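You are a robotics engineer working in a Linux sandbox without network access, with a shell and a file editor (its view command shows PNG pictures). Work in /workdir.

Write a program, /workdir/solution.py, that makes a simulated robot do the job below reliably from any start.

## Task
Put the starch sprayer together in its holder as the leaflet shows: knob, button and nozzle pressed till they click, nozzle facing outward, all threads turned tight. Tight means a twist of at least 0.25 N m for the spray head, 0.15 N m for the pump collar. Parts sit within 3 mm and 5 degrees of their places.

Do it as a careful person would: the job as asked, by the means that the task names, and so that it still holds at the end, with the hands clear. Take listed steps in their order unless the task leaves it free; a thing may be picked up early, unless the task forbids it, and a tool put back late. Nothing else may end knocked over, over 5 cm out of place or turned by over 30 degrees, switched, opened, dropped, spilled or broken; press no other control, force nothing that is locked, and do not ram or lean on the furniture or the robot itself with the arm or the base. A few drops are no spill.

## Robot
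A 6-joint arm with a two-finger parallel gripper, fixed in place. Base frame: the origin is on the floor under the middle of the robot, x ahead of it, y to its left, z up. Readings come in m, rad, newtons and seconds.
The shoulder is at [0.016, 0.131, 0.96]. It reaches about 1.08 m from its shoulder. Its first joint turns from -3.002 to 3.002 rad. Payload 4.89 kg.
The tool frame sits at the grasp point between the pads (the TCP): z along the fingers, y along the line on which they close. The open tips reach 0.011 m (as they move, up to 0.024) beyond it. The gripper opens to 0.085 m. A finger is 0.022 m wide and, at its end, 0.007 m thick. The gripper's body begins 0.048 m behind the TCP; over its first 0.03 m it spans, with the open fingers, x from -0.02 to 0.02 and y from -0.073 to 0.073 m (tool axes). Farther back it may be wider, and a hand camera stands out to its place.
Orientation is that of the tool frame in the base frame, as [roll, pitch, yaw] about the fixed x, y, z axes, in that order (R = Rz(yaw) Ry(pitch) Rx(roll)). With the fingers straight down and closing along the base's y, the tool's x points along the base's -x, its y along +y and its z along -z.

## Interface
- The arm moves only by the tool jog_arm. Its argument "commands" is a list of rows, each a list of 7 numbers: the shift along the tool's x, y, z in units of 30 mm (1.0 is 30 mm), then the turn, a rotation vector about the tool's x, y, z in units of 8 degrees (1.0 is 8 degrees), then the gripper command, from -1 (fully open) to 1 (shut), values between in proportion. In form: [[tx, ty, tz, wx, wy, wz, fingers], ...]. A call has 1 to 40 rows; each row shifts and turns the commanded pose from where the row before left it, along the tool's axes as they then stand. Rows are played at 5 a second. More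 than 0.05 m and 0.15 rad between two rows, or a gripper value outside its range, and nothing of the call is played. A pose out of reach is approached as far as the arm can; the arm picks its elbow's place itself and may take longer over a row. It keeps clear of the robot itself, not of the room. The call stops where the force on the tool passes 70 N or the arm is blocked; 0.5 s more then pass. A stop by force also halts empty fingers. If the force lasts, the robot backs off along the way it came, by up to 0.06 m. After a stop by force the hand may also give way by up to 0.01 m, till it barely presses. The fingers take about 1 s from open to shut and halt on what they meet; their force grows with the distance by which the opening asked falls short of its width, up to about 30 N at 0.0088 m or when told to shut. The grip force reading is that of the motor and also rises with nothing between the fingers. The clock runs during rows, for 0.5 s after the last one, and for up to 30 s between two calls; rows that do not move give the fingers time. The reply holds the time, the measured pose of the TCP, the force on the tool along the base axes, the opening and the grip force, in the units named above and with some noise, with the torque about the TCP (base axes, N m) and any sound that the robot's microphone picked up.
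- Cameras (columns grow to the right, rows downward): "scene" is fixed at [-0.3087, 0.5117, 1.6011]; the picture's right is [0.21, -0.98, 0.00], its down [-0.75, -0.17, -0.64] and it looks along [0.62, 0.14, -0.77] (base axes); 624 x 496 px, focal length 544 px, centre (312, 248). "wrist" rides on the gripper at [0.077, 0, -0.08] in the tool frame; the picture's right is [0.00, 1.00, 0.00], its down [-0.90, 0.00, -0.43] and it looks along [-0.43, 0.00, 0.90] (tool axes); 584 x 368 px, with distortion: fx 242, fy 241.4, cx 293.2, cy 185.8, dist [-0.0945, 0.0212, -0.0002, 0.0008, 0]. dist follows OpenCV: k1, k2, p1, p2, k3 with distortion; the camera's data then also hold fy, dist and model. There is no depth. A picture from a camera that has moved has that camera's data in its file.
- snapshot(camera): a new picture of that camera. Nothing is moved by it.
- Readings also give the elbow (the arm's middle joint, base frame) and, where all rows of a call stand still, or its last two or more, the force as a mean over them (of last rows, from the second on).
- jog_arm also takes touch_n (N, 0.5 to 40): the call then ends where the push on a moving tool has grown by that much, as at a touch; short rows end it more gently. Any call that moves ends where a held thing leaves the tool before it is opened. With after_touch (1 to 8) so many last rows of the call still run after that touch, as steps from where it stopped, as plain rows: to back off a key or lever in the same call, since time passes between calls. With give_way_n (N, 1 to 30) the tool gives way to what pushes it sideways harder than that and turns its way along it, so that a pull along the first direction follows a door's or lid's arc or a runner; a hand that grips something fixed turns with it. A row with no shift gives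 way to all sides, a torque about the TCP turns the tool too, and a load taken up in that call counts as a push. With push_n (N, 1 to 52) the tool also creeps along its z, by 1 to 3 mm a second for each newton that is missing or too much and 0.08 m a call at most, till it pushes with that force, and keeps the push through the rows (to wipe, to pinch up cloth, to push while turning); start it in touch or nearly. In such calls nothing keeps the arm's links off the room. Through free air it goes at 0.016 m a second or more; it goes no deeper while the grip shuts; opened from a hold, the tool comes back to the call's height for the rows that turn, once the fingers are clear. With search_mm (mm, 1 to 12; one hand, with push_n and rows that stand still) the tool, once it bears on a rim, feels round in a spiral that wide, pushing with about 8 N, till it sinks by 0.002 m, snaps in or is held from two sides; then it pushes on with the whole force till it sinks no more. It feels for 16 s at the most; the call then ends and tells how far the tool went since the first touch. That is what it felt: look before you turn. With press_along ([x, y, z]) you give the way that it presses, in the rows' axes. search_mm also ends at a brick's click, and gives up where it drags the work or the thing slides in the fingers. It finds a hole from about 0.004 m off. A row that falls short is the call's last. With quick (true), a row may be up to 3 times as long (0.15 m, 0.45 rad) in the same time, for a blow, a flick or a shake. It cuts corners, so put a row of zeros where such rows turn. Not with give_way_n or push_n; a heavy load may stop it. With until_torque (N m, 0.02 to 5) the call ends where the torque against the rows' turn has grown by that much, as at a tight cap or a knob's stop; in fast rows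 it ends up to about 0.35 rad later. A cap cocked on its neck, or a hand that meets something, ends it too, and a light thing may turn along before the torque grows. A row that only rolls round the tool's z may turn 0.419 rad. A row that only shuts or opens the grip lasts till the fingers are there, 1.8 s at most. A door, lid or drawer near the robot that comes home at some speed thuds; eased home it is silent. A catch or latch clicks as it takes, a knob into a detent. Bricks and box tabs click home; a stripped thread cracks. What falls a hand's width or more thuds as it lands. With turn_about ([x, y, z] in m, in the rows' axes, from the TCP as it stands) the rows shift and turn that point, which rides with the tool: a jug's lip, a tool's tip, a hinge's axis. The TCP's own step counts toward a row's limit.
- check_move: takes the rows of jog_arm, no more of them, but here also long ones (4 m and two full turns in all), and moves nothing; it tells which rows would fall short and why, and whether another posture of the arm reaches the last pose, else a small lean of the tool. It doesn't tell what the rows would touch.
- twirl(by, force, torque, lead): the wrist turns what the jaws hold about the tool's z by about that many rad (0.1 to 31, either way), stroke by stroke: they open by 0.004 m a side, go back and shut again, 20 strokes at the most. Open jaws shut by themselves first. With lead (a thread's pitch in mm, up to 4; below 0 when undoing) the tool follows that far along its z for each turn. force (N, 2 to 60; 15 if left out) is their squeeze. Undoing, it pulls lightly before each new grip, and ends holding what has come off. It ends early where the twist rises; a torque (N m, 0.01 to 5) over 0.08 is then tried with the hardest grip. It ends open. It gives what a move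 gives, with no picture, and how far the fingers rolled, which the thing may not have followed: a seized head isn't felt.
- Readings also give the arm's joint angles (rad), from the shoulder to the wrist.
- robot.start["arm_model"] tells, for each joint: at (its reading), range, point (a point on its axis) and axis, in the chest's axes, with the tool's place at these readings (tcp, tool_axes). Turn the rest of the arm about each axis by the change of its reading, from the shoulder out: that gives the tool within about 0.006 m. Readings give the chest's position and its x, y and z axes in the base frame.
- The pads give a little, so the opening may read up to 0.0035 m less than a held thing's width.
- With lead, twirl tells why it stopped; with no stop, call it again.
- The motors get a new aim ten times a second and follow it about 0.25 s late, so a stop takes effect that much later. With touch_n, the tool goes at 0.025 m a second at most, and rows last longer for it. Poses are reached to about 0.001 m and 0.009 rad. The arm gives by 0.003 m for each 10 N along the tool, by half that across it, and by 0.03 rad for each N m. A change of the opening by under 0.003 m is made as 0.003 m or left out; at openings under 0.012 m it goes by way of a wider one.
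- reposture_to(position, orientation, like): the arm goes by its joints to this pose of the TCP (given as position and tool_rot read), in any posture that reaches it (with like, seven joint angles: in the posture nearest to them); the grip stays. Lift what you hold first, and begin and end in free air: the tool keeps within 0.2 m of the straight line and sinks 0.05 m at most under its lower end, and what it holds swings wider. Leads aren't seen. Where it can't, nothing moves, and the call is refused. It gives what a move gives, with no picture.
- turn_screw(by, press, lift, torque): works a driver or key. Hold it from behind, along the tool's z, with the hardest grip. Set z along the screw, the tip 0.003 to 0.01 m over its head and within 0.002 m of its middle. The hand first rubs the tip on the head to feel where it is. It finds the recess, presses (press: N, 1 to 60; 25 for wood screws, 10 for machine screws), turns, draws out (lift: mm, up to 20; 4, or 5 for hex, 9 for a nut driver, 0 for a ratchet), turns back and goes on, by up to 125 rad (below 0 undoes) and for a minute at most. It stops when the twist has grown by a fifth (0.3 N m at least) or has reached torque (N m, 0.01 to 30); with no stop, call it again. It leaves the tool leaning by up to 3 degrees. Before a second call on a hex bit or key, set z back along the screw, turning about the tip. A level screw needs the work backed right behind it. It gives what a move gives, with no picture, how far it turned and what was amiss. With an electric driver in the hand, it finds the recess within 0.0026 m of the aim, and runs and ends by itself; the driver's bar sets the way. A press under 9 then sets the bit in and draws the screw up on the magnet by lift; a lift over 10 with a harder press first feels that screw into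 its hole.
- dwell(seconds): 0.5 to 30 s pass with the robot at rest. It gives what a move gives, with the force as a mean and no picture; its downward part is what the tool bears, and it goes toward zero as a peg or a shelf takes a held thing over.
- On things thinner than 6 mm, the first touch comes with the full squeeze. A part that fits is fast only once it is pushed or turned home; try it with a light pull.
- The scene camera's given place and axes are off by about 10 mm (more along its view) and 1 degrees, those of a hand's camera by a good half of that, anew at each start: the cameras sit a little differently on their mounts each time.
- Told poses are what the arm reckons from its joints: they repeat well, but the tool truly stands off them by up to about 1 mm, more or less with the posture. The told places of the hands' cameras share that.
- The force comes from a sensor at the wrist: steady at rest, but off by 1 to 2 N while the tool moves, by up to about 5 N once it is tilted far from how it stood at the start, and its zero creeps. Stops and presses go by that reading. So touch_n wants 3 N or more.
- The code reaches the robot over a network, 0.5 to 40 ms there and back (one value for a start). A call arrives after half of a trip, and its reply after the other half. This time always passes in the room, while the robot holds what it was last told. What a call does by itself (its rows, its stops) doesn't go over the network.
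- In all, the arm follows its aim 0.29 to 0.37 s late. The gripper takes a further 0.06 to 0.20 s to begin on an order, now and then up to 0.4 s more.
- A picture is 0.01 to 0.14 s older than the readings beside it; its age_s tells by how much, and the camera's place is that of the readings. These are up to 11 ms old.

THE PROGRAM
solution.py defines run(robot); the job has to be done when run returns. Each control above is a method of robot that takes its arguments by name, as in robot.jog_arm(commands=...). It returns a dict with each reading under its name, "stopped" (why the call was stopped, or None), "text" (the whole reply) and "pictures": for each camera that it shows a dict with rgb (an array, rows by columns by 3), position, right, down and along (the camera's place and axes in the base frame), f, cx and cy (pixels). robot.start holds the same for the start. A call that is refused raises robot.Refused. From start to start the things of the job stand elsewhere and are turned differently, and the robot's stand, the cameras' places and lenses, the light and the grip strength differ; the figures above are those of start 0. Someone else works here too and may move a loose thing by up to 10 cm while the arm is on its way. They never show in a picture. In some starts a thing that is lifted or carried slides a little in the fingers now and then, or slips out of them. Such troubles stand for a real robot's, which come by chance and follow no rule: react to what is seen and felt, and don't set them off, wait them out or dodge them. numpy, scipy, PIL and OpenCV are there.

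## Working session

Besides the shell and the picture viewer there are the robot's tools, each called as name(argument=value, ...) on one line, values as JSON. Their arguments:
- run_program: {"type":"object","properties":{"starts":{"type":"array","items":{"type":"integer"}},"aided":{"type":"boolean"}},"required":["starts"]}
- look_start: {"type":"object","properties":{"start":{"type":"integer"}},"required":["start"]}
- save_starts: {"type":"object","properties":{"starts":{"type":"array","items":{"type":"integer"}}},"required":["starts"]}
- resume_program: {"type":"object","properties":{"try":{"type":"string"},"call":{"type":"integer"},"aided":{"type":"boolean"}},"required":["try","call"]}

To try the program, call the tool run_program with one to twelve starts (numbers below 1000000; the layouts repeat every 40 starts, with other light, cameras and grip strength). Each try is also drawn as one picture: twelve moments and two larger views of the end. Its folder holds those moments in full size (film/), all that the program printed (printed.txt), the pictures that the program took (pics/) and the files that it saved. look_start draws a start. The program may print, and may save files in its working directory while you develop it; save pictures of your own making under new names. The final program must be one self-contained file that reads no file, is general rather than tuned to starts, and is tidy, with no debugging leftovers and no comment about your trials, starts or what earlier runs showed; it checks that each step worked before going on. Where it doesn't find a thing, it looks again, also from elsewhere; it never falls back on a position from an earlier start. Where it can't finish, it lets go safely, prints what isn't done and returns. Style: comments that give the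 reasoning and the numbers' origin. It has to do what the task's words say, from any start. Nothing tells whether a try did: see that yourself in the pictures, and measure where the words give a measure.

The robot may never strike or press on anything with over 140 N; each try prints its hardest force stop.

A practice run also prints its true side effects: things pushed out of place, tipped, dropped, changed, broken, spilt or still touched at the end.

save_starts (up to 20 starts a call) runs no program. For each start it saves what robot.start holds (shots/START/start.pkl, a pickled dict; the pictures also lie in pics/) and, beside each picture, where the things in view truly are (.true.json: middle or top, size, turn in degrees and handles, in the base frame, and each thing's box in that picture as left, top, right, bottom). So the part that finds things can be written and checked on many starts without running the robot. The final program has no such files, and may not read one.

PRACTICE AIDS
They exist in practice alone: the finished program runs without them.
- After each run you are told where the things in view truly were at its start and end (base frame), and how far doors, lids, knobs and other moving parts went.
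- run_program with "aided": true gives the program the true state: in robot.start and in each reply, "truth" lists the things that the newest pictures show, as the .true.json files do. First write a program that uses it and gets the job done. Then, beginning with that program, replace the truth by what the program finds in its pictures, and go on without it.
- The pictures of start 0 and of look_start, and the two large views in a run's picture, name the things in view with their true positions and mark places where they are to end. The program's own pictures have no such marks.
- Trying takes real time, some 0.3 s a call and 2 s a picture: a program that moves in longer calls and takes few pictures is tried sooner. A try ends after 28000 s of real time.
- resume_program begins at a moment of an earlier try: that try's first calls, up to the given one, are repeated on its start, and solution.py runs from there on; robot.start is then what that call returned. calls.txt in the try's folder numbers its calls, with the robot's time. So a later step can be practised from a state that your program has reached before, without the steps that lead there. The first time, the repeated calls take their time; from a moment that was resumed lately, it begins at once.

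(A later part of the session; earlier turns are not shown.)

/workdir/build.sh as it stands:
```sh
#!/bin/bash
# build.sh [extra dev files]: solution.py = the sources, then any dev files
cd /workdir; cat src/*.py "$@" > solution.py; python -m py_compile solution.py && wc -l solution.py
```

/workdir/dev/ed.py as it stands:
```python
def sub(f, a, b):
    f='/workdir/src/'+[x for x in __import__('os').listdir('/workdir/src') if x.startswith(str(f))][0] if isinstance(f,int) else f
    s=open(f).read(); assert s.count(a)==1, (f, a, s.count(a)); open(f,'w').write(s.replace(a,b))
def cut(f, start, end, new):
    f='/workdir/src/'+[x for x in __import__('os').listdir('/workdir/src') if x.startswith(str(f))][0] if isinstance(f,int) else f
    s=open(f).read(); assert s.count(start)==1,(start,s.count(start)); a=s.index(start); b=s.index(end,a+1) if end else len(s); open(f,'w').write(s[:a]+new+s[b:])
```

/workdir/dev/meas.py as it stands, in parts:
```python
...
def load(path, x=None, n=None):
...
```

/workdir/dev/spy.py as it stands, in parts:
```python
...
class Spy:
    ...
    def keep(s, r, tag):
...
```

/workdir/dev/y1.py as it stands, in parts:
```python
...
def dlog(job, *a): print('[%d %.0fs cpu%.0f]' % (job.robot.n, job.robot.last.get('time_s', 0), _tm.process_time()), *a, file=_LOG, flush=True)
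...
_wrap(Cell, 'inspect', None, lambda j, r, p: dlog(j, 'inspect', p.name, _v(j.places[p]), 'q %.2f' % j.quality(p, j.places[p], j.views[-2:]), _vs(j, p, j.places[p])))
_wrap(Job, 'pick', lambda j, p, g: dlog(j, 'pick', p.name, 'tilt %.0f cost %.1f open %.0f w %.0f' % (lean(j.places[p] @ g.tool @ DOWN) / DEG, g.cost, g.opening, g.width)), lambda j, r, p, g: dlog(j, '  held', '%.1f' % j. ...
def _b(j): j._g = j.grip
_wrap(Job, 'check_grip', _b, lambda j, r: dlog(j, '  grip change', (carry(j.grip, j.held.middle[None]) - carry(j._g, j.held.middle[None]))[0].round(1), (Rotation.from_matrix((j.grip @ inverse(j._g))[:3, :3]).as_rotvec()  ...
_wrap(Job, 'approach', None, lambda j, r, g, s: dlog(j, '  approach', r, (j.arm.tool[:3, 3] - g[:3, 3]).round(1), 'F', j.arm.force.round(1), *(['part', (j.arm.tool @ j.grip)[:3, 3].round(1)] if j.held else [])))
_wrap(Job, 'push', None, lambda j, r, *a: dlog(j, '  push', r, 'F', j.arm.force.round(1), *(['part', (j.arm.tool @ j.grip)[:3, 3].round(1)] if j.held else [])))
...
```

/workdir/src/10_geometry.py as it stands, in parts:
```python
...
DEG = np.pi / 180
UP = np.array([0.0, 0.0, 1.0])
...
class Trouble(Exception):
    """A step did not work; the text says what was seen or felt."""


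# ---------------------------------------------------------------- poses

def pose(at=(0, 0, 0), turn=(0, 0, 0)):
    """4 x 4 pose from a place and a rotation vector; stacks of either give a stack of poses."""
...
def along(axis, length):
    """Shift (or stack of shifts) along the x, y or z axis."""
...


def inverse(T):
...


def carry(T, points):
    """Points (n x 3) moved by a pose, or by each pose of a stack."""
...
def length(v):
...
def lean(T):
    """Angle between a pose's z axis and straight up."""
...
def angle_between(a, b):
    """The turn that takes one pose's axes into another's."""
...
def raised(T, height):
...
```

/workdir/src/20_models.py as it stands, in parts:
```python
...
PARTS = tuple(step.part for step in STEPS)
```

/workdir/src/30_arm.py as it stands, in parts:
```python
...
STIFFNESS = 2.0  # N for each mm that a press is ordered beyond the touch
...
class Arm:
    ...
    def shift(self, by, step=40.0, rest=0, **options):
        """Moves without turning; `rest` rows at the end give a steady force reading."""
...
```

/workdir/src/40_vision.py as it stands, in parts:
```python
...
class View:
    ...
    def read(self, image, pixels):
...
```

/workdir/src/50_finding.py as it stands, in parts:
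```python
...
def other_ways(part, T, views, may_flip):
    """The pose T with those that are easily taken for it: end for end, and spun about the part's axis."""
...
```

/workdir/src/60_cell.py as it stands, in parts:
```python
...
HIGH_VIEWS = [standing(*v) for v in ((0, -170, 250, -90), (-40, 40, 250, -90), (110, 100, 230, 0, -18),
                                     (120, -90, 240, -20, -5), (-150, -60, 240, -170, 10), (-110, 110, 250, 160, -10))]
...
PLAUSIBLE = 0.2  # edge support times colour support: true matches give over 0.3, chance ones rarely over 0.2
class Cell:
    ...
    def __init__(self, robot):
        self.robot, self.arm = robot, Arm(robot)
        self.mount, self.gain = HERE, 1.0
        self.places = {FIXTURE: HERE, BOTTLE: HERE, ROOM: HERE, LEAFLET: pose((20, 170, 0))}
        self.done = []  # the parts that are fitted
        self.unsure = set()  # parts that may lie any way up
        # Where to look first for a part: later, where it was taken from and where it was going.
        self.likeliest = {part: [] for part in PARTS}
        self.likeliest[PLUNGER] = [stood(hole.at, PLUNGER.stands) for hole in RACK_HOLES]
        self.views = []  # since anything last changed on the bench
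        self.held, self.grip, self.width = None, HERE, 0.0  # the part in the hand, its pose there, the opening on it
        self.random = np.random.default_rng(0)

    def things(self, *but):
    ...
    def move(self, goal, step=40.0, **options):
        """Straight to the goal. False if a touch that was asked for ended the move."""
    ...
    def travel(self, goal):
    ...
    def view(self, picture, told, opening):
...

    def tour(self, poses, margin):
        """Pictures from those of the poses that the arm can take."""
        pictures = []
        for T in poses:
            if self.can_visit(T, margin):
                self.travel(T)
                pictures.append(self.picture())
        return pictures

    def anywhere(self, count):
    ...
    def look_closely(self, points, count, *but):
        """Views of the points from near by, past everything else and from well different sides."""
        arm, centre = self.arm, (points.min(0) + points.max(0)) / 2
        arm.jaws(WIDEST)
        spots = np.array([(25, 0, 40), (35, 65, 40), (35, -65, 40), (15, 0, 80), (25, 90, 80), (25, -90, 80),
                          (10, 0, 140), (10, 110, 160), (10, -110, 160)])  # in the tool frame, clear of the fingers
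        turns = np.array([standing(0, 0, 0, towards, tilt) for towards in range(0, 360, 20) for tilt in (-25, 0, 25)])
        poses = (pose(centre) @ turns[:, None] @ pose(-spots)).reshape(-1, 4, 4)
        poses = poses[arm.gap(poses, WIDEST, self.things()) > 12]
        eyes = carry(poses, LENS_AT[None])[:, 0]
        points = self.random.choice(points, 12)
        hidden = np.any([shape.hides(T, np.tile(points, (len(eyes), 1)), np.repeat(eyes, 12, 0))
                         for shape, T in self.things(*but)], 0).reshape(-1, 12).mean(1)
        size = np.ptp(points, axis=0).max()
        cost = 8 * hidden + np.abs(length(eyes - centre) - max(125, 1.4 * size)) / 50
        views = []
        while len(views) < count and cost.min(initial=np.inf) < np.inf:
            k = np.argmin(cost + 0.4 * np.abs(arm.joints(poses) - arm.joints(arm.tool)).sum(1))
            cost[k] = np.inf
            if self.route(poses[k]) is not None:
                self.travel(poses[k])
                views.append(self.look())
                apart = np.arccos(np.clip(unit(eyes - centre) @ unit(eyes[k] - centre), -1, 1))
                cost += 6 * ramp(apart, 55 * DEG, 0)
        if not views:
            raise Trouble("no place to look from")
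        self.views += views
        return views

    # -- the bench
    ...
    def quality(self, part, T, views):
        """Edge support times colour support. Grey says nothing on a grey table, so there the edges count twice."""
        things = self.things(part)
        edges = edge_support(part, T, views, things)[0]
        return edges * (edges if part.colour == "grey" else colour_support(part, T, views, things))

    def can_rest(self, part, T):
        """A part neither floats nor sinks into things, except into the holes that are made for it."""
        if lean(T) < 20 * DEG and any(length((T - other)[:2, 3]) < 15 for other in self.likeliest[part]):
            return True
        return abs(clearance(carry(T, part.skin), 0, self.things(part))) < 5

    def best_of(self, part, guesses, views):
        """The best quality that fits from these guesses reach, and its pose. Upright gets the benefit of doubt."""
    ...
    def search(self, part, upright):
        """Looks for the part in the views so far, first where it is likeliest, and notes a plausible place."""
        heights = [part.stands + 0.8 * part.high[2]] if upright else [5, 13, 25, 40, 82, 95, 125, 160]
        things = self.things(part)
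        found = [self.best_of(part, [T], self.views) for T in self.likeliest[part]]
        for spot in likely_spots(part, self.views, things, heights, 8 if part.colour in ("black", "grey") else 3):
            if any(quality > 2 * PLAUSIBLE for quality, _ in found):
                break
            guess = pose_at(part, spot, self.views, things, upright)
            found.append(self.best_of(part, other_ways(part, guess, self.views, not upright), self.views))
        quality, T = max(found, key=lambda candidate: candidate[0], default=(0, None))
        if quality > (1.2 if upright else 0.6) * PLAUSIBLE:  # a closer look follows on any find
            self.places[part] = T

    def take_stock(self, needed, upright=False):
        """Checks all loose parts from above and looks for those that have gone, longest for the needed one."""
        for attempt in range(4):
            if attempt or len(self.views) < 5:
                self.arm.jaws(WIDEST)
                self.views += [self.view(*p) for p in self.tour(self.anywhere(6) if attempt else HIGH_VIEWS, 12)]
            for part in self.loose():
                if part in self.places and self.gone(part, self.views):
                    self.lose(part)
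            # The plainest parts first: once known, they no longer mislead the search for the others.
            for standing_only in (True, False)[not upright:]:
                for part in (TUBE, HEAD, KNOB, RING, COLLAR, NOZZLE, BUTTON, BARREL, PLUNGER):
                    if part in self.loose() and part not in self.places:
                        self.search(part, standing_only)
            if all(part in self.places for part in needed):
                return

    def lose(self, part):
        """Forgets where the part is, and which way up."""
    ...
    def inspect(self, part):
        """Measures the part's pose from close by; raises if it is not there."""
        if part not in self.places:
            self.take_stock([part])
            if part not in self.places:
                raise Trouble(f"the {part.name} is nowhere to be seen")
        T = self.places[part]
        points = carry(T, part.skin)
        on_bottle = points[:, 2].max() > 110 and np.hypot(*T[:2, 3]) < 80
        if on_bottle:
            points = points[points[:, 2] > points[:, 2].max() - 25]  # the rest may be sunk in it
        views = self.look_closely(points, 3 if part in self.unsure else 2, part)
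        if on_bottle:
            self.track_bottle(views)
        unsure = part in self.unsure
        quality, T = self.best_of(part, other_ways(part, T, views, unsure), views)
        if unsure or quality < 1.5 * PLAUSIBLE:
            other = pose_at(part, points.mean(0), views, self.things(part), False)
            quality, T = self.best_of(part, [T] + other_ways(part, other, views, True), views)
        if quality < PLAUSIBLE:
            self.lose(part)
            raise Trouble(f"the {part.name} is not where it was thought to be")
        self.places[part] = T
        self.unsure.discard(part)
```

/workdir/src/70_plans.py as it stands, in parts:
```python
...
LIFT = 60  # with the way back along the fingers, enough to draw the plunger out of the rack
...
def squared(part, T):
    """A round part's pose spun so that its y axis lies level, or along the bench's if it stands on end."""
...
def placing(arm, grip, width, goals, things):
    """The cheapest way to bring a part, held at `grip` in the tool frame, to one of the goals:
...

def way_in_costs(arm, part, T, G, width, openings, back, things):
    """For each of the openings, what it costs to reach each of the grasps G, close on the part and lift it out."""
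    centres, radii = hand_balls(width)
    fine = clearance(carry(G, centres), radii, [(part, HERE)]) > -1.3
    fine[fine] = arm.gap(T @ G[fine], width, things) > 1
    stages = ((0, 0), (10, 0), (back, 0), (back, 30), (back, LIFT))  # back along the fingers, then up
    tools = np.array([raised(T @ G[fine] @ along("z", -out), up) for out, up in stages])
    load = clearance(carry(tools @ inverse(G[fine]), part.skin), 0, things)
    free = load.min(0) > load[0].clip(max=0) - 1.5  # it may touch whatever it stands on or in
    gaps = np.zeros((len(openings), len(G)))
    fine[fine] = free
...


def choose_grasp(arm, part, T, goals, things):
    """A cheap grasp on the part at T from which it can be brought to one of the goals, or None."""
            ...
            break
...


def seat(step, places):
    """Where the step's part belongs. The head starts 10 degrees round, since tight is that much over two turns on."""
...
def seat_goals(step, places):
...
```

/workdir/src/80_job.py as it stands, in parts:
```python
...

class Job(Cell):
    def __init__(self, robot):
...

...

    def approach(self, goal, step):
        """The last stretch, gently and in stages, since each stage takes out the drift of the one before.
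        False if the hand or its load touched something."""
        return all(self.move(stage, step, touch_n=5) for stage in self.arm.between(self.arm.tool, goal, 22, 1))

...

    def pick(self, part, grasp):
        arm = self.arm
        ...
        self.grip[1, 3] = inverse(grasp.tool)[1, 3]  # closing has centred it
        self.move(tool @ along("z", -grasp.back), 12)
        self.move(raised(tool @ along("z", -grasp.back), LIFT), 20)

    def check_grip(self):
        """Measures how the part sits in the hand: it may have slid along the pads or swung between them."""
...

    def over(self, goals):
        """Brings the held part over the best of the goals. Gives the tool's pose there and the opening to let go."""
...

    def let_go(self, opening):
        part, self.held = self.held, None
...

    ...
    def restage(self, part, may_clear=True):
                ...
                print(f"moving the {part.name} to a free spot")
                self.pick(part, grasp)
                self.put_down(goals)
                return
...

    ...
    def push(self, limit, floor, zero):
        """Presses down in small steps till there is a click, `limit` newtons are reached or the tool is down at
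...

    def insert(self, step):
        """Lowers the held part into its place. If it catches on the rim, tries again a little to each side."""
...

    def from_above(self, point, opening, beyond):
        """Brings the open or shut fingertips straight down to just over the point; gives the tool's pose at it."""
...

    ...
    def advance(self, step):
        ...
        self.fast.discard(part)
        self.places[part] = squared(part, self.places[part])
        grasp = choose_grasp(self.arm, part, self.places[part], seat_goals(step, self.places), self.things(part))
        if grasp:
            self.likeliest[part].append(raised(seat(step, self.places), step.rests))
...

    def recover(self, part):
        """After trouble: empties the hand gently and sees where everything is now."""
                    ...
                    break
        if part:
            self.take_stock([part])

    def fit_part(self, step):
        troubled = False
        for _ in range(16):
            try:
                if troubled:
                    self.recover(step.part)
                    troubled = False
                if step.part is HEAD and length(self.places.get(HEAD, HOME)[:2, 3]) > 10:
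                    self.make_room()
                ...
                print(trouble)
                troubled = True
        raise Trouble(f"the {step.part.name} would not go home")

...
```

```bash
cd /workdir; ls runs | tail -20; cat tmp/b2.py; cat dev/off.py
```

```text
016_start54
016_start56
016_start65
016_start68
016_start78
017_start40
017_start47
017_start55
018_start46
018_start49
018_start53
019_start46
019_start49
020_start41
020_start42
020_start46
020_start49
021_start41
021_start49
022_start41
exec(open('/workdir/dev/off.py').read())
class R: pass
rng=np.random.default_rng(int(sys.argv[1]))
def rest(part, d):
    P=part.edges(I4,np.array([0,1e4,0]),1.5)[0]; c=part.filling(400).mean(0)
    h=lambda d: (-(P-c)@d.T).max(0)
    for k in range(300):
        o=unit(d+rng.normal(size=(30,3))*0.02); o[0]=d; d=o[np.argmin(h(o))]
    T=pose(turn=Rotation.align_vectors([UP],[d])[0].as_rotvec())@pose(-c); return raised(T,-carry(T,P)[:,2].min())
def mkjob(s):
    d=pickle.load(open(f'shots/{s}/start.pkl','rb')); tr={'truth':json.load(open(f'shots/{s}/pics/000_scene.true.json'))['things']}
    r=R(); r.start=d; job=Job(r); job.arm.bench=true_bench(tr); job.places.update(true_places(tr,job.arm.bench))
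    job.places[LEAFLET]={13:pose((21,177,0)),15:pose((-19,185,0),(0,0,-5.4*DEG))}.get(s,pose((20,219,0))); return job
for name in sys.argv[3:]:
  st=[s for s in STEPS if name in s.part.name][0]; p=st.part
  for n in range(int(sys.argv[2])):
    s=int(rng.integers(40)); job=mkjob(s)
    for q in STEPS[:STEPS.index(st)]: job.places[q.part]=seat(q,job.places); job.done.append(q.part)
    while True:
        T0=rest(p, -UP if n==0 else unit(rng.normal(size=3)))
        if lean(T0)>5*DEG: break
    while True:
        T=pose((rng.uniform(-230,230),rng.uniform(-250,170),0),UP*rng.uniform(0,6.3))@T0
        if clearance(carry(T,p.skin),0,[x for x in job.things(p) if x[0] is not ROOM])>0: break
    o='%s L%d (%.0f,%.0f) %.0f:'%(name,s,*T[:2,3],lean(T)/DEG); t=time.time()
    for k in range(4):
        T=squared(p,T); things=job.things(p); g=choose_grasp(job.arm,p,T,seat_goals(st,job.places),things)
        if g:
            e=placing(job.arm,inverse(g.tool),g.width,seat_goals(st,job.places),things)
            o+=' IN c%.0f %.0f/%.0f'%(g.cost,lean(T@g.tool@DOWN)/DEG,lean(e[1]@DOWN)/DEG); break
        for tip in (0,90*DEG,180*DEG):
            goals=bench_goals(p,tip,things); g=choose_grasp(job.arm,p,T,goals,things)
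            if g: break
        if not g: o+=' STUCK'; break
        e=placing(job.arm,inverse(g.tool),g.width,goals,things); U=e[1]@inverse(g.tool)
        o+=' ->%.0f c%.0f %.0f/%.0f fall%.0f'%(tip/DEG,g.cost,lean(T@g.tool@DOWN)/DEG,lean(e[1]@DOWN)/DEG,carry(U,p.skin)[:,2].min())
        V=rest(p,U[2,:3]); W=U@inverse(V); T=pose((*W[:2,3],0),UP*heading(W))@V
    else: o+=' LOOP'
    print(o,'%.0fs'%(time.time()-t),flush=True)
"""offline helpers: load the sources and a run's pictures"""
import glob, pickle, json, time, sys, os
for _f in sorted(glob.glob('/workdir/src/*.py')): exec(compile(open(_f).read(), _f, 'exec'))
exec(open('/workdir/dev/spy.py').read())
sys.path.insert(0, '/workdir/dev'); from sheet import sheet
np.set_printoptions(suppress=True, precision=2, linewidth=170)
I4 = np.eye(4)
def load_log(run):
    L = pickle.load(open(f'{run}/log.pkl', 'rb'))
    files = {c: sorted(glob.glob(f'{run}/pics/*_{c}.png'), key=lambda f: int(os.path.basename(f).split('_')[0])) for c in ('wrist', 'scene')}
    for e in L:
        e['pic']['rgb'] = cv2.imread(files[e['cam']].pop(0))[:, :, ::-1].copy()
        e['told'] = pose(1000 * np.array(e['position']), Rotation.from_euler('xyz', e['tool_rot']).as_rotvec())
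    return L
def mk_view(e, bench, mount, gain=1.0):
    if e['cam'] == 'scene': return View(e['pic'], inverse(bench) @ camera_pose(e['pic']))
    return View(e['pic'], inverse(bench) @ camera_pose(e['pic']) @ mount, inverse(bench) @ e['told'], 1000 * e['opening'], gain)
def vec(T): return np.r_[T[:3, 3], Rotation.from_matrix(T[:3, :3]).as_rotvec() / DEG]
def overlay(view, items, things=(), centre=None, half=None, px=500, label='', step=1.5, col=(0, 255, 255)):
    im = np.uint8(view.rgb.clip(0, 255))[:, :, ::-1].copy()
    if centre is None: s = px / view.width; M = np.array([[s, 0, (s-1)/2], [0, s, (s-1)/2]]); size = (px, int(view.height * s))
    else:
        c = view.project(np.array(centre, float)); hp = half * view.matrix[0, 0] / length(centre - view.eye); s = px / (2 * hp)
        M = np.array([[s, 0, px / 2 - s * c[0]], [0, s, px / 2 - s * c[1]]]); size = (px, px)
    im = cv2.warpAffine(im, M, size, flags=cv2.INTER_CUBIC)
    for shape, T in items:
        P, W = shape.edges(T, view.eye, step); P = P[length(W) > 0]; P = P[view.sees(P, [(shape, T)] + [t for t in things if t[0] is not shape])]
        for q in view.project(P) * s + M[:, 2]: cv2.circle(im, (int(q[0] * 16), int(q[1] * 16)), 10, col, -1, cv2.LINE_AA, 4)
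    cv2.putText(im, label, (5, 15), 0, 0.5, (0, 255, 0), 1)
    return im

def dimfit(make, x0, data, reaches=(2, 1.5, 1, 1, 0.7, 0.7), slack=2.0, free=None, step=1.5):
    """data: list of [T, views, things]; fits the dimensions x and (by `free` slack) each pose"""
    x = np.array(x0, float); ch = np.zeros(len(x) + 6 * len(data))
    for reach in reaches:
        S = make(*x); D = [make(*(x + 1e-3 * np.eye(len(x))[k])) for k in range(len(x))]; rows = []
        for i, (T, views, things) in enumerate(data):
            for v in views:
                P, W = S.edges(T, v.eye, step); seen = v.sees(P, [(S, T)] + things) & (length(W) > 0)
                if not seen.any(): continue
                px, n = v.normals(P[seen], W[seen]); off, clear = v.edge_near(px, n, reach)
                push = np.column_stack([dot(v.project(P[seen] + 0.1 * k) - px, n) / 0.1 for k in np.eye(3)])
                J = np.zeros((len(px), len(ch)))
                for k, d in enumerate(D):
                    Q = d.edges(T, v.eye, step)[0]
                    if Q.shape == P.shape: J[:, k] = dot((Q - P)[seen], push) / 1e-3
                J[:, len(x) + 6 * i:len(x) + 6 * i + 6] = pose_slopes(P[seen], push, T); rows.append((J, off, clear))
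        st = best_step(rows, reach, np.r_[np.full(len(x), slack), np.tile(free if free is not None else [1e-3] * 6, len(data))], ch); ch += st; x += st[:len(x)]
        for i, d in enumerate(data): s6 = st[len(x) + 6 * i:][:6]; d[0] = d[0] @ pose(s6[:3], s6[3:] * DEG)
    return x
def calibrated(run):
    """log, mount, bench for an aided run whose first pictures are the survey"""
    L = load_log(run); f = f'{run}/cal.pkl'
    if not os.path.exists(f):
        W = [e for e in L if e['tag'] == 'survey']; mount = calibrate([e['pic'] for e in W]); b = true_bench(L[0])
        T, seat = fit_mount(LANDMARKS, I4, [mk_view(e, b, mount) for e in W], [(BOTTLE, I4)], (3, 2, 1.5, 1, .7, .7))
        pickle.dump((mount @ seat, b @ pose(T[:3, 3], (0, 0, heading(T)))), open(f, 'wb'))
    return (L, *pickle.load(open(f, 'rb')))
def survey_views(run, tag='survey'):
    L, mount, bench = calibrated(run); W = [e for e in L if e['tag'] == tag]
    V = [mk_view(e, bench, mount) for e in W]; g = white_balance(V)
    P = {}
    for e in L[:12]: P.update(true_places(e, bench))
    return [mk_view(e, bench, mount, g) for e in W], P, (L, mount, bench, g)
def lv(e):
    return View(e['pic'], e['camera'], e['tool'], 1000 * e['opening'], e['gain'])
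BYNAME = {p.name: p for p in PARTS}
def lplaces(e):
    out = {}
    for k, T in e['places'].items(): out[BYNAME[k] if k in BYNAME else [FIXTURE, BOTTLE, ROOM, LEAFLET][k]] = T
    return out
def lbench(e): return e['told'] @ inverse(e['tool'])
def ltruth(e, part):
    t = true_things(e).get(part.name)
    return t and (carry(inverse(lbench(e)), 1000 * np.array([t['centre']]))[0], t['tilt'], t['yaw'], t)
class _NoArm:
    def jaws(s, *a): pass
def mk_cell(places, views=(), done=(), cls=None):
    c = (cls or Cell).__new__(cls or Cell); c.places = dict(places); c.views = list(views); c.done = list(done); c.unsure = set(); c.held = None; c.likeliest = {p: [pose((0,0,100))] for p in PARTS}; c.likeliest[PLUNGER] += [stood(hole.at, PLUNGER.stands) for hole in RACK_HOLES]
    c.random = np.random.default_rng(0); c.arm = _NoArm(); c.tour = lambda *a: []; c.fast = set(); return c
def all_views(L):
    """gives every wrist picture of a y1 log its camera, tool and gain"""
    ref = [e for e in L if 'camera' in e][-1]; bench = lbench(ref); mount = inverse(inverse(bench) @ camera_pose(ref['pic'])) @ ref['camera']
    for e in L:
        if e['cam'] == 'wrist': e.update(camera=inverse(bench) @ camera_pose(e['pic']) @ mount, tool=inverse(bench) @ e['told'], gain=ref['gain'])
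    return bench
```

View /workdir/start0/pics/000_scene.png

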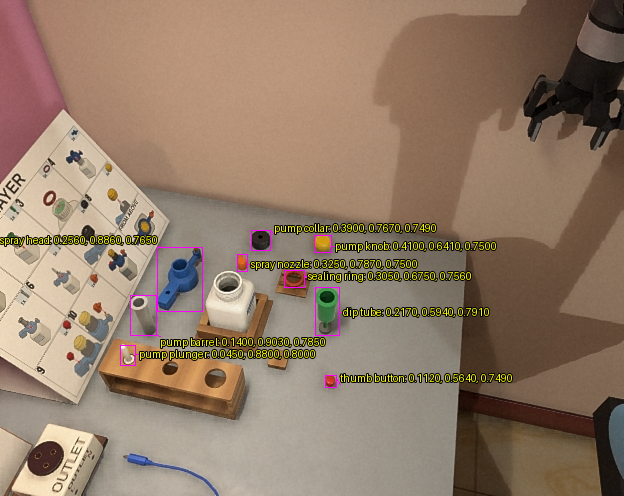

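```bash
cd /workdir; cat > tmp/e1.py <<'EOF'
exec(open('/workdir/dev/ed.py').read())
# --- stale views, refuted places, memory
sub(60, '''        self.views = []  # since anything last changed on the bench
''', '''        self.refuted = {part: [] for part in PARTS}  # places that a closer look did not bear out
        self.views = []  # since anything last changed on the bench
''')
sub(60, '''        self.views += views
        return views
''', '''        self.keep(views)
        return views
''')
sub(60, '''    def tour(self, poses, margin):''', '''    def keep(self, views):
        self.views = (self.views + views)[-18:]  # each takes up to 20 MB

    def tour(self, poses, margin):''')
sub(60, '''                self.views += [self.view(*p) for p in self.tour(self.anywhere(6) if attempt else HIGH_VIEWS, 12)]''',
'''                self.keep([self.view(*p) for p in self.tour(self.anywhere(6) if attempt else HIGH_VIEWS, 12)])''')
sub(60, '''        things = self.things(part)
        found = [self.best_of(part, [T], self.views) for T in self.likeliest[part]]
''', '''        things = self.things(part)

        def judged(guesses):
            quality, T = self.best_of(part, guesses, self.views)
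            middle = carry(T, part.middle[None])[0]
            return quality * 0.6 ** sum(length(middle - other) < 20 for other in self.refuted[part]), T

        found = [judged([T]) for T in self.likeliest[part]]
''')
sub(60, '''            found.append(self.best_of(part, other_ways(part, guess, self.views, not upright), self.views))''',
'''            found.append(judged(other_ways(part, guess, self.views, not upright)))''')
sub(60, '''        if quality < PLAUSIBLE:
            self.lose(part)
''', '''        if quality < PLAUSIBLE:
            self.refuted[part].append(carry(self.places[part], part.middle[None])[0])
            self.views = views  # the older ones may show it where it no longer is
            self.lose(part)
''')
sub(60, '''                raise Trouble(f"the {part.name} is nowhere to be seen")''', '''                raise Lost(f"the {part.name} is nowhere to be seen")''')
sub(10, '''    """A step did not work; the text says what was seen or felt."""
''', '''    """A step did not work; the text says what was seen or felt."""


class Lost(Trouble):
    """A part was looked for from many places, in vain."""
''')
sub(80, '''        if part:
            self.take_stock([part])
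''', '''        if part in self.places:
            self.take_stock([])
''')
sub(80, '''        troubled = False
        for _ in range(16):
            try:
                if troubled:
                    self.recover(step.part)
                    troubled = False
''', '''        troubles, troubled = [], False
        for _ in range(16):
            try:
                if troubled:
                    self.recover(step.part)
                    troubled = False
''')
sub(80, '''                troubled = True
''', '''                troubles.append(trouble)
                troubled = True
                if sum(isinstance(t, Lost) for t in troubles) == 2:
                    break
''')
# --- slow insertion, parts caught in their mouth
sub(70, '''def way_in_costs(arm, part, T, G, width, openings, back, things):''', '''def way_in_costs(arm, part, T, G, width, openings, back, things, lifted):''')
sub(70, '''    free = load.min(0) > load[0].clip(max=0) - 1.5  # it may touch whatever it stands on or in''',
'''    free = (load.min(0) > load[0].clip(max=0) - 1.5) | (not lifted)  # it may touch whatever it stands on or in''')
sub(70, '''def choose_grasp(arm, part, T, goals, things):''', '''def choose_grasp(arm, part, T, goals, things, lifted=True):''')
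sub(70, '''openings, back, things)
            for k''', '''openings, back, things, lifted)
            for k''')
sub(80, '''    def approach(self, goal, step):''', '''    def approach(self, goal, step, touch=5):''')
sub(80, '''touch_n=5) for stage''', '''touch_n=touch) for stage''')
sub(80, '''    def pick(self, part, grasp):''', '''    def pick(self, part, grasp, lifted=True):''')
sub(80, '''        self.move(tool @ along("z", -grasp.back), 12)
        self.move(raised(tool @ along("z", -grasp.back), LIFT), 20)
''', '''        if lifted:
            self.move(tool @ along("z", -grasp.back), 12)
            self.move(raised(tool @ along("z", -grasp.back), LIFT), 20)
''')
cut(80, '    def insert(self, step):', '    def from_above', '''    def sunk(self, step, T):
        """How deep a long part at T already sticks in its mouth, however aslant; 0 if it doesn't."""
        mouth = carry(inverse(T) @ seat(step, self.places), UP[None] * step.depth)[0]
        return mouth[2] if step.depth > 50 and length(mouth[:2]) < 12 and mouth[2] > 12 and lean(T) < 45 * DEG else 0

    def insert(self, step):
        """Lowers the held part into its place. If it catches on a rim, tries again a little to each side."""
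        arm, part, goals = self.arm, step.part, seat_goals(step, self.places)
        short = step.depth - self.sunk(step, arm.tool @ self.grip)  # of the seat
        # One that sticks in its mouth is only set upright: drawn out aslant, it would hook and lift the bottle.
        tool, opening = self.plan(goals) if short < step.depth else self.over(goals)
        end = (tool @ self.grip)[2, 3] - seat(step, self.places)[2, 3]  # how far over its seat it is to be let go
        arm.shift((0, 0, 0), rest=3)
        zero, clicks = arm.force[2], arm.clicks
        for radius, bearing in HOPS:
            aim = pose((radius * np.cos(bearing), radius * np.sin(bearing), -end)) @ tool
            for _ in range(2):  # the joints stop up to a millimetre short; the second go takes that out
                self.move(raised(aim, short + 3), 3)
            # The arm stops 0.35 s after a touch. At 1 mm a row the push stays under the 9 N that swing a part
            # round between the pads.
            self.approach(raised(aim, max(end - 1, step.rests - 2)), 1, touch=4)
            short = arm.tool[2, 3] - aim[2, 3]
            if short < max(end, step.rests) + 2.5 or arm.clicks > clicks:
                break
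            arm.shift(4 * UP)
        else:
            if self.sunk(step, arm.tool @ self.grip):
                self.let_go(opening)
            else:
                arm.shift(UP * (step.depth + 10 - short), step=8)
            raise Trouble(f"the {part.name} catches {short:.0f} mm over its seat")
        if step.clicks:
            if arm.clicks > clicks or self.push(30, tool[2, 3] - (4 if end < 1 else 1), zero):
                self.fast.add(part)
        else:
            arm.shift(UP * max(0, arm.force[2] - zero - 1) / STIFFNESS)
        self.let_go(opening)
        self.places[part] = raised(seat(step, self.places), step.rests * (part not in self.fast and not step.clicks))

''')
sub(80, '''class Job(Cell):''', '''# Radius and bearing of the aims at a hole. The tightest fits leave 1.4 mm of play, so these cover 3.5 mm of error.
HOPS = [(0, 0)] + [(radius, k * 2 * np.pi / count) for radius, count in ((1.3, 5), (2.6, 8)) for k in range(count)]


class Job(Cell):''')
cut(80, '    def over(self, goals):', '    def let_go', '''    def plan(self, goals):
        """The tool's pose that brings the held part to the best of the goals, and the opening to let go there."""
        plan = placing(self.arm, self.grip, self.width, goals, self.things())
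        if plan is None:
            raise Trouble(f"as it sits in the hand, the {self.held.name} can't be put there")
        return plan[1:]

    def over(self, goals):
        """Brings the held part over the best of the goals, and gives the plan for it."""
        for checked in (False, True):
            tool, opening = self.plan(goals)
            above = raised(tool, goals.lowered - max(0, (tool @ self.grip)[2, 3] - goals.poses[:, 2, 3].min()))
            if checked and angle_between(above, self.arm.tool) < 20 * DEG:
                self.move(above)
            else:
                self.travel(above)
            if not checked:
                self.check_grip()
        return tool, opening

''')
sub(80, '''        self.places[part] = squared(part, self.places[part])
        grasp = choose_grasp(self.arm, part, self.places[part], seat_goals(step, self.places), self.things(part))
''', '''        T = self.places[part] = squared(part, self.places[part])
        lifted = not self.sunk(step, T)
        grasp = choose_grasp(self.arm, part, T, seat_goals(step, self.places), self.things(part), lifted)
''')
sub(80, '''            self.pick(part, grasp)
            self.insert(step)''', '''            self.pick(part, grasp, lifted)
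            self.insert(step)''')
sub('/workdir/dev/y1.py', "lambda j, p, g: dlog(j, 'pick'", "lambda j, p, g, *a: dlog(j, 'pick'")
sub('/workdir/dev/y1.py', "lambda j, r, p, g: dlog(j, '  held'", "lambda j, r, p, g, *a: dlog(j, '  held'")
sub('/workdir/dev/y1.py', "lambda j, r, g, s: dlog", "lambda j, r, g, s, *a: dlog")
sub('/workdir/dev/off.py', "c.unsure = set();", "c.unsure = set(); c.refuted = {p: [] for p in PARTS};")
EOF
python tmp/e1.py && ./build.sh dev/spy.py dev/y1.py; export OMP_NUM_THREADS=1 OPENBLAS_NUM_THREADS=1; (timeout 500 python tmp/b2.py 1 5 plunger > tmp/o1.txt 2>&1 &) ; timeout 500 python tmp/b2.py 1 5 head 2>&1 | tail; sleep 5; cat tmp/o1.txt
```

```text
1753 solution.py
head L18 (-118,-201) 180: ->90 c11 40/53 fall0 IN c10 60/30 47s
head L20 (136,55) 90: ->0 c13 4/90 fall-0 IN c3 0/0 4s
head L27 (196,69) 113: ->90 c11 31/53 fall-0 IN c10 60/30 5s
head L10 (218,96) 112: ->0 c15 39/80 fall-0 IN c3 0/0 2s
head L11 (45,-234) 90: ->0 c10 12/80 fall-0 IN c3 0/0 4s
plunger L18 (-128,-195) 180: ->90 c11 70/20 fall-0 IN c12 10/80 13s
plunger L20 (-131,-107) 90: IN c12 10/80 3s
plunger L14 (186,148) 90: STUCK 7s
plunger L21 (242,108) 90: IN c13 10/80 1s
plunger L39 (206,126) 90: IN c17 10/90 1s
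```

run_program(starts=[205,208,210,213,214,216,225,226], aided=true)

```text
start 205: the program ran to its end; ended at 837 s after 518 calls; force stops 0; side effects: none; picture: runs/023_start205/film.png
truly, at the start (base frame, m): dip tube middle [0.546, 0.63, 0.791], turned -50.0 degrees; sealing ring middle [0.622, 0.262, 0.756], turned -45.0 degrees; pump barrel middle [0.345, 0.496, 0.785], turned -98.0 degrees; pump plunger middle [0.583, 0.59, 0.8], turned -45.0 degrees; spray head middle [0.714, 0.503, 0.765], turned -56.0 degrees; pump collar middle [0.824, 0.232, 0.749], turned 174.0 degrees; pump knob middle [0.501, 0.188, 0.75], turned -40.0 degrees; thumb button middle [0.721, 0.382, 0.749], turned 21.0 degrees; spray nozzle middle [0.489, 0.31, 0.75], turned -141.0 degrees; starch bottle middle [0.605, 0.4, 0.803], turned -45.0 degrees
truly, at the end (base frame, m): spray head middle [0.602, 0.403, 0.867], turned -46.0 degrees; pump collar middle [0.606, 0.399, 0.889], turned 172.0 degrees; pump knob middle [0.606, 0.4, 0.919], turned -26.0 degrees; thumb button middle [0.571, 0.436, 0.87], turned 35.0 degrees; spray nozzle middle [0.647, 0.356, 0.883], turned -48.0 degrees; starch bottle middle [0.606, 0.399, 0.803], turned -45.0 degrees; blue plug middle [0.457, 0.64, 0.746], turned -45.0 degrees; leaflet middle [0.844, 0.611, 0.873], turned -45.0 degrees; brown plug middle [0.41, 0.687, 0.746], turned -45.0 degrees; brown lead middle [0.335, 0.66, 0.743]
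the dip tube is fitted
the sealing ring is fitted
the spray head is fitted
the pump barrel is fitted
the pump plunger is fitted
the pump collar is fitted
the pump knob is fitted
the thumb button is fitted
the spray nozzle is not under the hand as expected
the spray nozzle is fitted
the sprayer is put together
cpu 55 s, 518 calls, 82 pictures

start 208: the program ran to its end; ended at 830 s after 502 calls; force stops 0; side effects: none; picture: runs/023_start208/film.png
truly, at the start (base frame, m): dip tube middle [0.392, 0.801, 0.791], turned 129.0 degrees; sealing ring middle [0.305, 0.625, 0.756], turned 0.0 degrees; pump barrel middle [-0.003, 0.786, 0.785], turned 82.0 degrees; pump plunger middle [0.045, 0.83, 0.8], turned 0.0 degrees; spray head middle [0.165, 0.844, 0.765], turned -161.0 degrees; pump collar middle [0.317, 0.821, 0.749], turned 90.0 degrees; pump knob middle [0.139, 0.49, 0.75], turned -106.0 degrees; thumb button middle [0.101, 0.685, 0.749], turned 52.0 degrees; spray nozzle middle [0.223, 0.602, 0.75], turned 13.0 degrees; starch bottle middle [0.195, 0.71, 0.803], turned 0.0 degrees
truly, at the end (base frame, m): spray head middle [0.189, 0.71, 0.867], turned -1.0 degrees; pump collar middle [0.195, 0.71, 0.889], turned 77.0 degrees; pump knob middle [0.195, 0.71, 0.919], turned -107.0 degrees; thumb button middle [0.145, 0.711, 0.87], turned 7.0 degrees; spray nozzle middle [0.254, 0.709, 0.883], turned 0.0 degrees; starch bottle middle [0.195, 0.71, 0.803], turned 1.0 degrees; blue plug middle [-0.08, 0.776, 0.746], turned 0.0 degrees; leaflet middle [0.215, 1.029, 0.873], turned 0.0 degrees; brown plug middle [-0.146, 0.776, 0.746], turned 0.0 degrees; brown lead middle [-0.18, 0.703, 0.743]
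the dip tube is fitted
the sealing ring is fitted
moving the thumb button to a free spot
the spray head is fitted
the pump barrel is fitted
the pump plunger is fitted
the pump collar is fitted
the pump knob is fitted
the thumb button is fitted
the spray nozzle is fitted
the sprayer is put together
cpu 56 s, 502 calls, 77 pictures

start 210: the program ran to its end; ended at 908 s after 523 calls; force stops 0; side effects: none; picture: runs/023_start210/film.png
truly, at the start (base frame, m): dip tube middle [0.382, 0.547, 0.791], turned -137.0 degrees; sealing ring middle [0.405, 0.625, 0.756], turned 0.0 degrees; pump barrel middle [0.375, 0.809, 0.785], turned 53.0 degrees; pump plunger middle [0.145, 0.83, 0.8], turned 0.0 degrees; spray head middle [0.485, 0.846, 0.765], turned -51.0 degrees; pump collar middle [0.499, 0.611, 0.749], turned 44.0 degrees; pump knob middle [0.128, 0.587, 0.75], turned 140.0 degrees; thumb button middle [0.019, 0.688, 0.749], turned 132.0 degrees; spray nozzle middle [0.549, 0.736, 0.75], turned -153.0 degrees; brown lead middle [-0.08, 0.703, 0.743]; brown plug middle [-0.046, 0.776, 0.746], turned 0.0 degrees; blue plug middle [0.02, 0.776, 0.746], turned 0.0 degrees; brown plug middle [-0.114, 0.776, 0.746], turned 0.0 degrees; yellow lead middle [-0.205, 0.704, 0.743]; yellow plug middle [-0.171, 0.776, 0.746], turned 0.0 degrees; starch bottle middle [0.295, 0.71, 0.803], turned 0.0 degrees
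truly, at the end (base frame, m): spray head middle [0.289, 0.71, 0.867], turned 0.0 degrees; pump collar middle [0.295, 0.71, 0.889], turned 49.0 degrees; pump knob middle [0.295, 0.709, 0.919], turned 134.0 degrees; thumb button middle [0.245, 0.707, 0.874], turned 105.0 degrees; spray nozzle middle [0.549, 0.736, 0.75], turned -153.0 degrees; starch bottle middle [0.295, 0.71, 0.803], turned 1.0 degrees; blue plug middle [0.02, 0.776, 0.746], turned 0.0 degrees; leaflet middle [0.315, 1.029, 0.873], turned 0.0 degrees; brown plug middle [-0.046, 0.776, 0.746], turned 0.0 degrees; brown lead middle [-0.08, 0.703, 0.743]
the dip tube is fitted
the sealing ring is fitted
the spray head is fitted
the pump barrel is fitted
the pump plunger is fitted
the pump collar is fitted
the pump knob is fitted
as it sits in the hand, the thumb button can't be put there
the thumb button is nowhere to be seen
the thumb button is nowhere to be seen
the thumb button would not go home
not done: thumb button, spray nozzle
cpu 59 s, 523 calls, 97 pictures

start 213: the program ran to its end; ended at 866 s after 513 calls; force stops 0; side effects: none; picture: runs/023_start213/film.png
truly, at the start (base frame, m): dip tube middle [0.442, 0.425, 0.791], turned -127.0 degrees; sealing ring middle [0.702, 0.197, 0.756], turned -46.0 degrees; pump barrel middle [0.58, 0.514, 0.785], turned 3.0 degrees; pump plunger middle [0.654, 0.52, 0.8], turned -45.0 degrees; spray head middle [0.719, 0.408, 0.765], turned 135.0 degrees; pump collar middle [0.86, 0.304, 0.749], turned -16.0 degrees; pump knob middle [0.569, 0.152, 0.75], turned 120.0 degrees; thumb button middle [0.772, 0.197, 0.749], turned -126.0 degrees; spray nozzle middle [0.569, 0.255, 0.75], turned 155.0 degrees
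truly, at the end (base frame, m): spray head middle [0.671, 0.333, 0.867], turned -44.0 degrees; pump collar middle [0.675, 0.329, 0.889], turned -25.0 degrees; pump knob middle [0.675, 0.329, 0.919], turned 145.0 degrees; thumb button middle [0.639, 0.364, 0.87], turned -21.0 degrees; spray nozzle middle [0.718, 0.288, 0.883], turned -45.0 degrees; starch bottle middle [0.675, 0.329, 0.803], turned -44.0 degrees; leaflet middle [0.886, 0.509, 0.873], turned -46.0 degrees; blue plug middle [0.527, 0.57, 0.746], turned -45.0 degrees; brown plug middle [0.48, 0.617, 0.746], turned -45.0 degrees; brown lead middle [0.405, 0.59, 0.743]
the dip tube is fitted
the sealing ring is fitted
the spray head is fitted
the pump barrel is fitted
the pump plunger is fitted
the pump collar is fitted
the pump knob is not where it was thought to be
the pump knob is fitted
the thumb button is fitted
the spray nozzle is fitted
the sprayer is put together
cpu 56 s, 513 calls, 81 pictures

start 214: the program ran to its end; ended at 1246 s after 796 calls; force stops 0; side effects: none; picture: runs/023_start214/film.png
truly, at the start (base frame, m): dip tube middle [0.437, 0.326, 0.791], turned -138.0 degrees; sealing ring middle [0.622, 0.262, 0.756], turned -45.0 degrees; pump barrel middle [0.529, 0.291, 0.785], turned 36.0 degrees; pump plunger middle [0.583, 0.59, 0.8], turned -45.0 degrees; spray head middle [0.697, 0.492, 0.765], turned 78.0 degrees; pump collar middle [0.525, 0.438, 0.749], turned 129.0 degrees; pump knob middle [0.779, 0.288, 0.75], turned 34.0 degrees; thumb button middle [0.398, 0.538, 0.749], turned 139.0 degrees; spray nozzle middle [0.391, 0.455, 0.75], turned 161.0 degrees; brown lead middle [0.335, 0.66, 0.743]; yellow lead middle [0.246, 0.749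, 0.743]; brown plug middle [0.41, 0.687, 0.746], turned -45.0 degrees; brown plug middle [0.362, 0.735, 0.746], turned -45.0 degrees; blue plug middle [0.457, 0.64, 0.746], turned -45.0 degrees; yellow plug middle [0.322, 0.775, 0.746], turned -45.0 degrees; yellow plug middle [0.273, 0.824, 0.746], turned -45.0 degrees
truly, at the end (base frame, m): spray head middle [0.601, 0.404, 0.867], turned -46.0 degrees; pump collar middle [0.605, 0.4, 0.889], turned 112.0 degrees; pump knob middle [0.605, 0.4, 0.919], turned 49.0 degrees; thumb button middle [0.57, 0.436, 0.87], turned -161.0 degrees; spray nozzle middle [0.646, 0.357, 0.883], turned -46.0 degrees; starch bottle middle [0.605, 0.4, 0.803], turned -44.0 degrees; blue plug middle [0.457, 0.64, 0.746], turned -45.0 degrees; leaflet middle [0.844, 0.611, 0.873], turned -45.0 degrees; brown plug middle [0.41, 0.687, 0.746], turned -45.0 degrees; brown lead middle [0.335, 0.66, 0.743]
the dip tube is fitted
the sealing ring is fitted
moving the pump collar to a free spot
the spray head catches 19 mm over its seat
the spray head left the fingers
the spray head is fitted
the pump barrel is fitted
the pump plunger is fitted
the pump collar catches 15 mm over its seat
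the pump collar is fitted
the pump knob is fitted
the thumb button is fitted
the spray nozzle is fitted
the sprayer is put together
cpu 83 s, 796 calls, 111 pictures

start 216: the program ran to its end; ended at 893 s after 548 calls; force stops 0; side effects: none; picture: runs/023_start216/film.png
truly, at the start (base frame, m): dip tube middle [0.631, 0.25, 0.791], turned -87.0 degrees; sealing ring middle [0.728, 0.226, 0.756], turned -45.0 degrees; pump barrel middle [0.65, 0.614, 0.785], turned 45.0 degrees; pump plunger middle [0.689, 0.555, 0.8], turned -45.0 degrees; spray head middle [0.827, 0.307, 0.765], turned -125.0 degrees; pump collar middle [1.023, 0.293, 0.749], turned -110.0 degrees; pump knob middle [0.794, 0.479, 0.75], turned -6.0 degrees; thumb button middle [0.751, 0.123, 0.749], turned -44.0 degrees; spray nozzle middle [0.601, 0.398, 0.75], turned 39.0 degrees; starch bottle middle [0.711, 0.364, 0.803], turned -45.0 degrees
truly, at the end (base frame, m): spray head middle [0.707, 0.368, 0.867], turned -45.0 degrees; pump collar middle [0.711, 0.364, 0.889], turned -108.0 degrees; pump knob middle [0.711, 0.365, 0.919], turned -8.0 degrees; thumb button middle [0.676, 0.4, 0.87], turned 1.0 degrees; spray nozzle middle [0.753, 0.322, 0.883], turned -45.0 degrees; starch bottle middle [0.711, 0.364, 0.803], turned -44.0 degrees; blue plug middle [0.563, 0.605, 0.746], turned -45.0 degrees; leaflet middle [0.93, 0.578, 0.873], turned -46.0 degrees; brown plug middle [0.516, 0.652, 0.746], turned -45.0 degrees; brown lead middle [0.441, 0.625, 0.743]
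the dip tube is fitted
the sealing ring is fitted
moving the spray nozzle to a free spot
the spray head is fitted
the pump barrel is fitted
the pump plunger is not where it was thought to be
the pump plunger is fitted
the pump collar is fitted
the pump knob is fitted
the thumb button is fitted
the spray nozzle is fitted
the sprayer is put together
cpu 70 s, 548 calls, 86 pictures

start 225: the program ran to its end; ended at 778 s after 466 calls; force stops 0; side effects: none; picture: runs/023_start225/film.png
truly, at the start (base frame, m): dip tube middle [0.524, 0.479, 0.791], turned -12.0 degrees; sealing ring middle [0.658, 0.156, 0.756], turned -45.0 degrees; pump barrel middle [0.476, 0.236, 0.785], turned 149.0 degrees; pump plunger middle [0.619, 0.484, 0.8], turned -45.0 degrees; spray head middle [0.785, 0.337, 0.765], turned 149.0 degrees; pump collar middle [0.891, 0.234, 0.749], turned 107.0 degrees; pump knob middle [0.534, 0.144, 0.75], turned -72.0 degrees; thumb button middle [0.601, 0.581, 0.749], turned -15.0 degrees; spray nozzle middle [0.711, 0.462, 0.75], turned 104.0 degrees; starch bottle middle [0.64, 0.293, 0.803], turned -45.0 degrees
truly, at the end (base frame, m): spray head middle [0.637, 0.298, 0.867], turned -49.0 degrees; pump collar middle [0.641, 0.294, 0.889], turned 74.0 degrees; pump knob middle [0.641, 0.293, 0.919], turned -58.0 degrees; thumb button middle [0.608, 0.331, 0.87], turned -16.0 degrees; spray nozzle middle [0.68, 0.249, 0.883], turned -48.0 degrees; starch bottle middle [0.641, 0.294, 0.803], turned -45.0 degrees; blue plug middle [0.492, 0.534, 0.746], turned -45.0 degrees; leaflet middle [0.879, 0.505, 0.873], turned -45.0 degrees; brown plug middle [0.445, 0.581, 0.746], turned -45.0 degrees; brown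 lead middle [0.37, 0.554, 0.743]
the dip tube is fitted
the sealing ring is fitted
the spray head is fitted
the pump barrel is fitted
the pump plunger is fitted
the pump collar is fitted
the pump knob is fitted
the thumb button is fitted
the spray nozzle is fitted
the sprayer is put together
cpu 48 s, 466 calls, 72 pictures

start 226: the program ran to its end; ended at 871 s after 511 calls; force stops 0; side effects: none; picture: runs/023_start226/film.png
truly, at the start (base frame, m): dip tube middle [0.278, 0.605, 0.791], turned -46.0 degrees; sealing ring middle [0.355, 0.675, 0.756], turned 0.0 degrees; pump barrel middle [0.07, 0.621, 0.785], turned -178.0 degrees; pump plunger middle [0.095, 0.88, 0.8], turned 0.0 degrees; spray head middle [0.353, 0.886, 0.765], turned -20.0 degrees; pump collar middle [0.398, 0.768, 0.749], turned -125.0 degrees; pump knob middle [0.344, 0.554, 0.75], turned -84.0 degrees; thumb button middle [0.215, 0.85, 0.749], turned -148.0 degrees; spray nozzle middle [0.476, 0.808, 0.75], turned 73.0 degrees; starch bottle middle [0.245, 0.76, 0.803], turned 0.0 degrees
truly, at the end (base frame, m): spray head middle [0.239, 0.76, 0.867], turned 0.0 degrees; pump collar middle [0.244, 0.76, 0.889], turned -144.0 degrees; pump knob middle [0.244, 0.761, 0.919], turned -70.0 degrees; thumb button middle [0.194, 0.76, 0.87], turned -104.0 degrees; spray nozzle middle [0.304, 0.761, 0.883], turned 0.0 degrees; starch bottle middle [0.244, 0.76, 0.803], turned 0.0 degrees; blue plug middle [-0.03, 0.826, 0.746], turned 0.0 degrees; leaflet middle [0.265, 1.079, 0.873], turned 0.0 degrees; brown plug middle [-0.096, 0.826, 0.746], turned 0.0 degrees; brown lead middle [-0.13, 0.753, 0.743]
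the dip tube is fitted
the sealing ring is fitted
the spray head is fitted
the pump barrel is fitted
the pump plunger is fitted
the pump collar is fitted
the pump knob is fitted
no clear way for the arm
the thumb button is fitted
the spray nozzle is fitted
the sprayer is put together
cpu 59 s, 511 calls, 76 pictures
```

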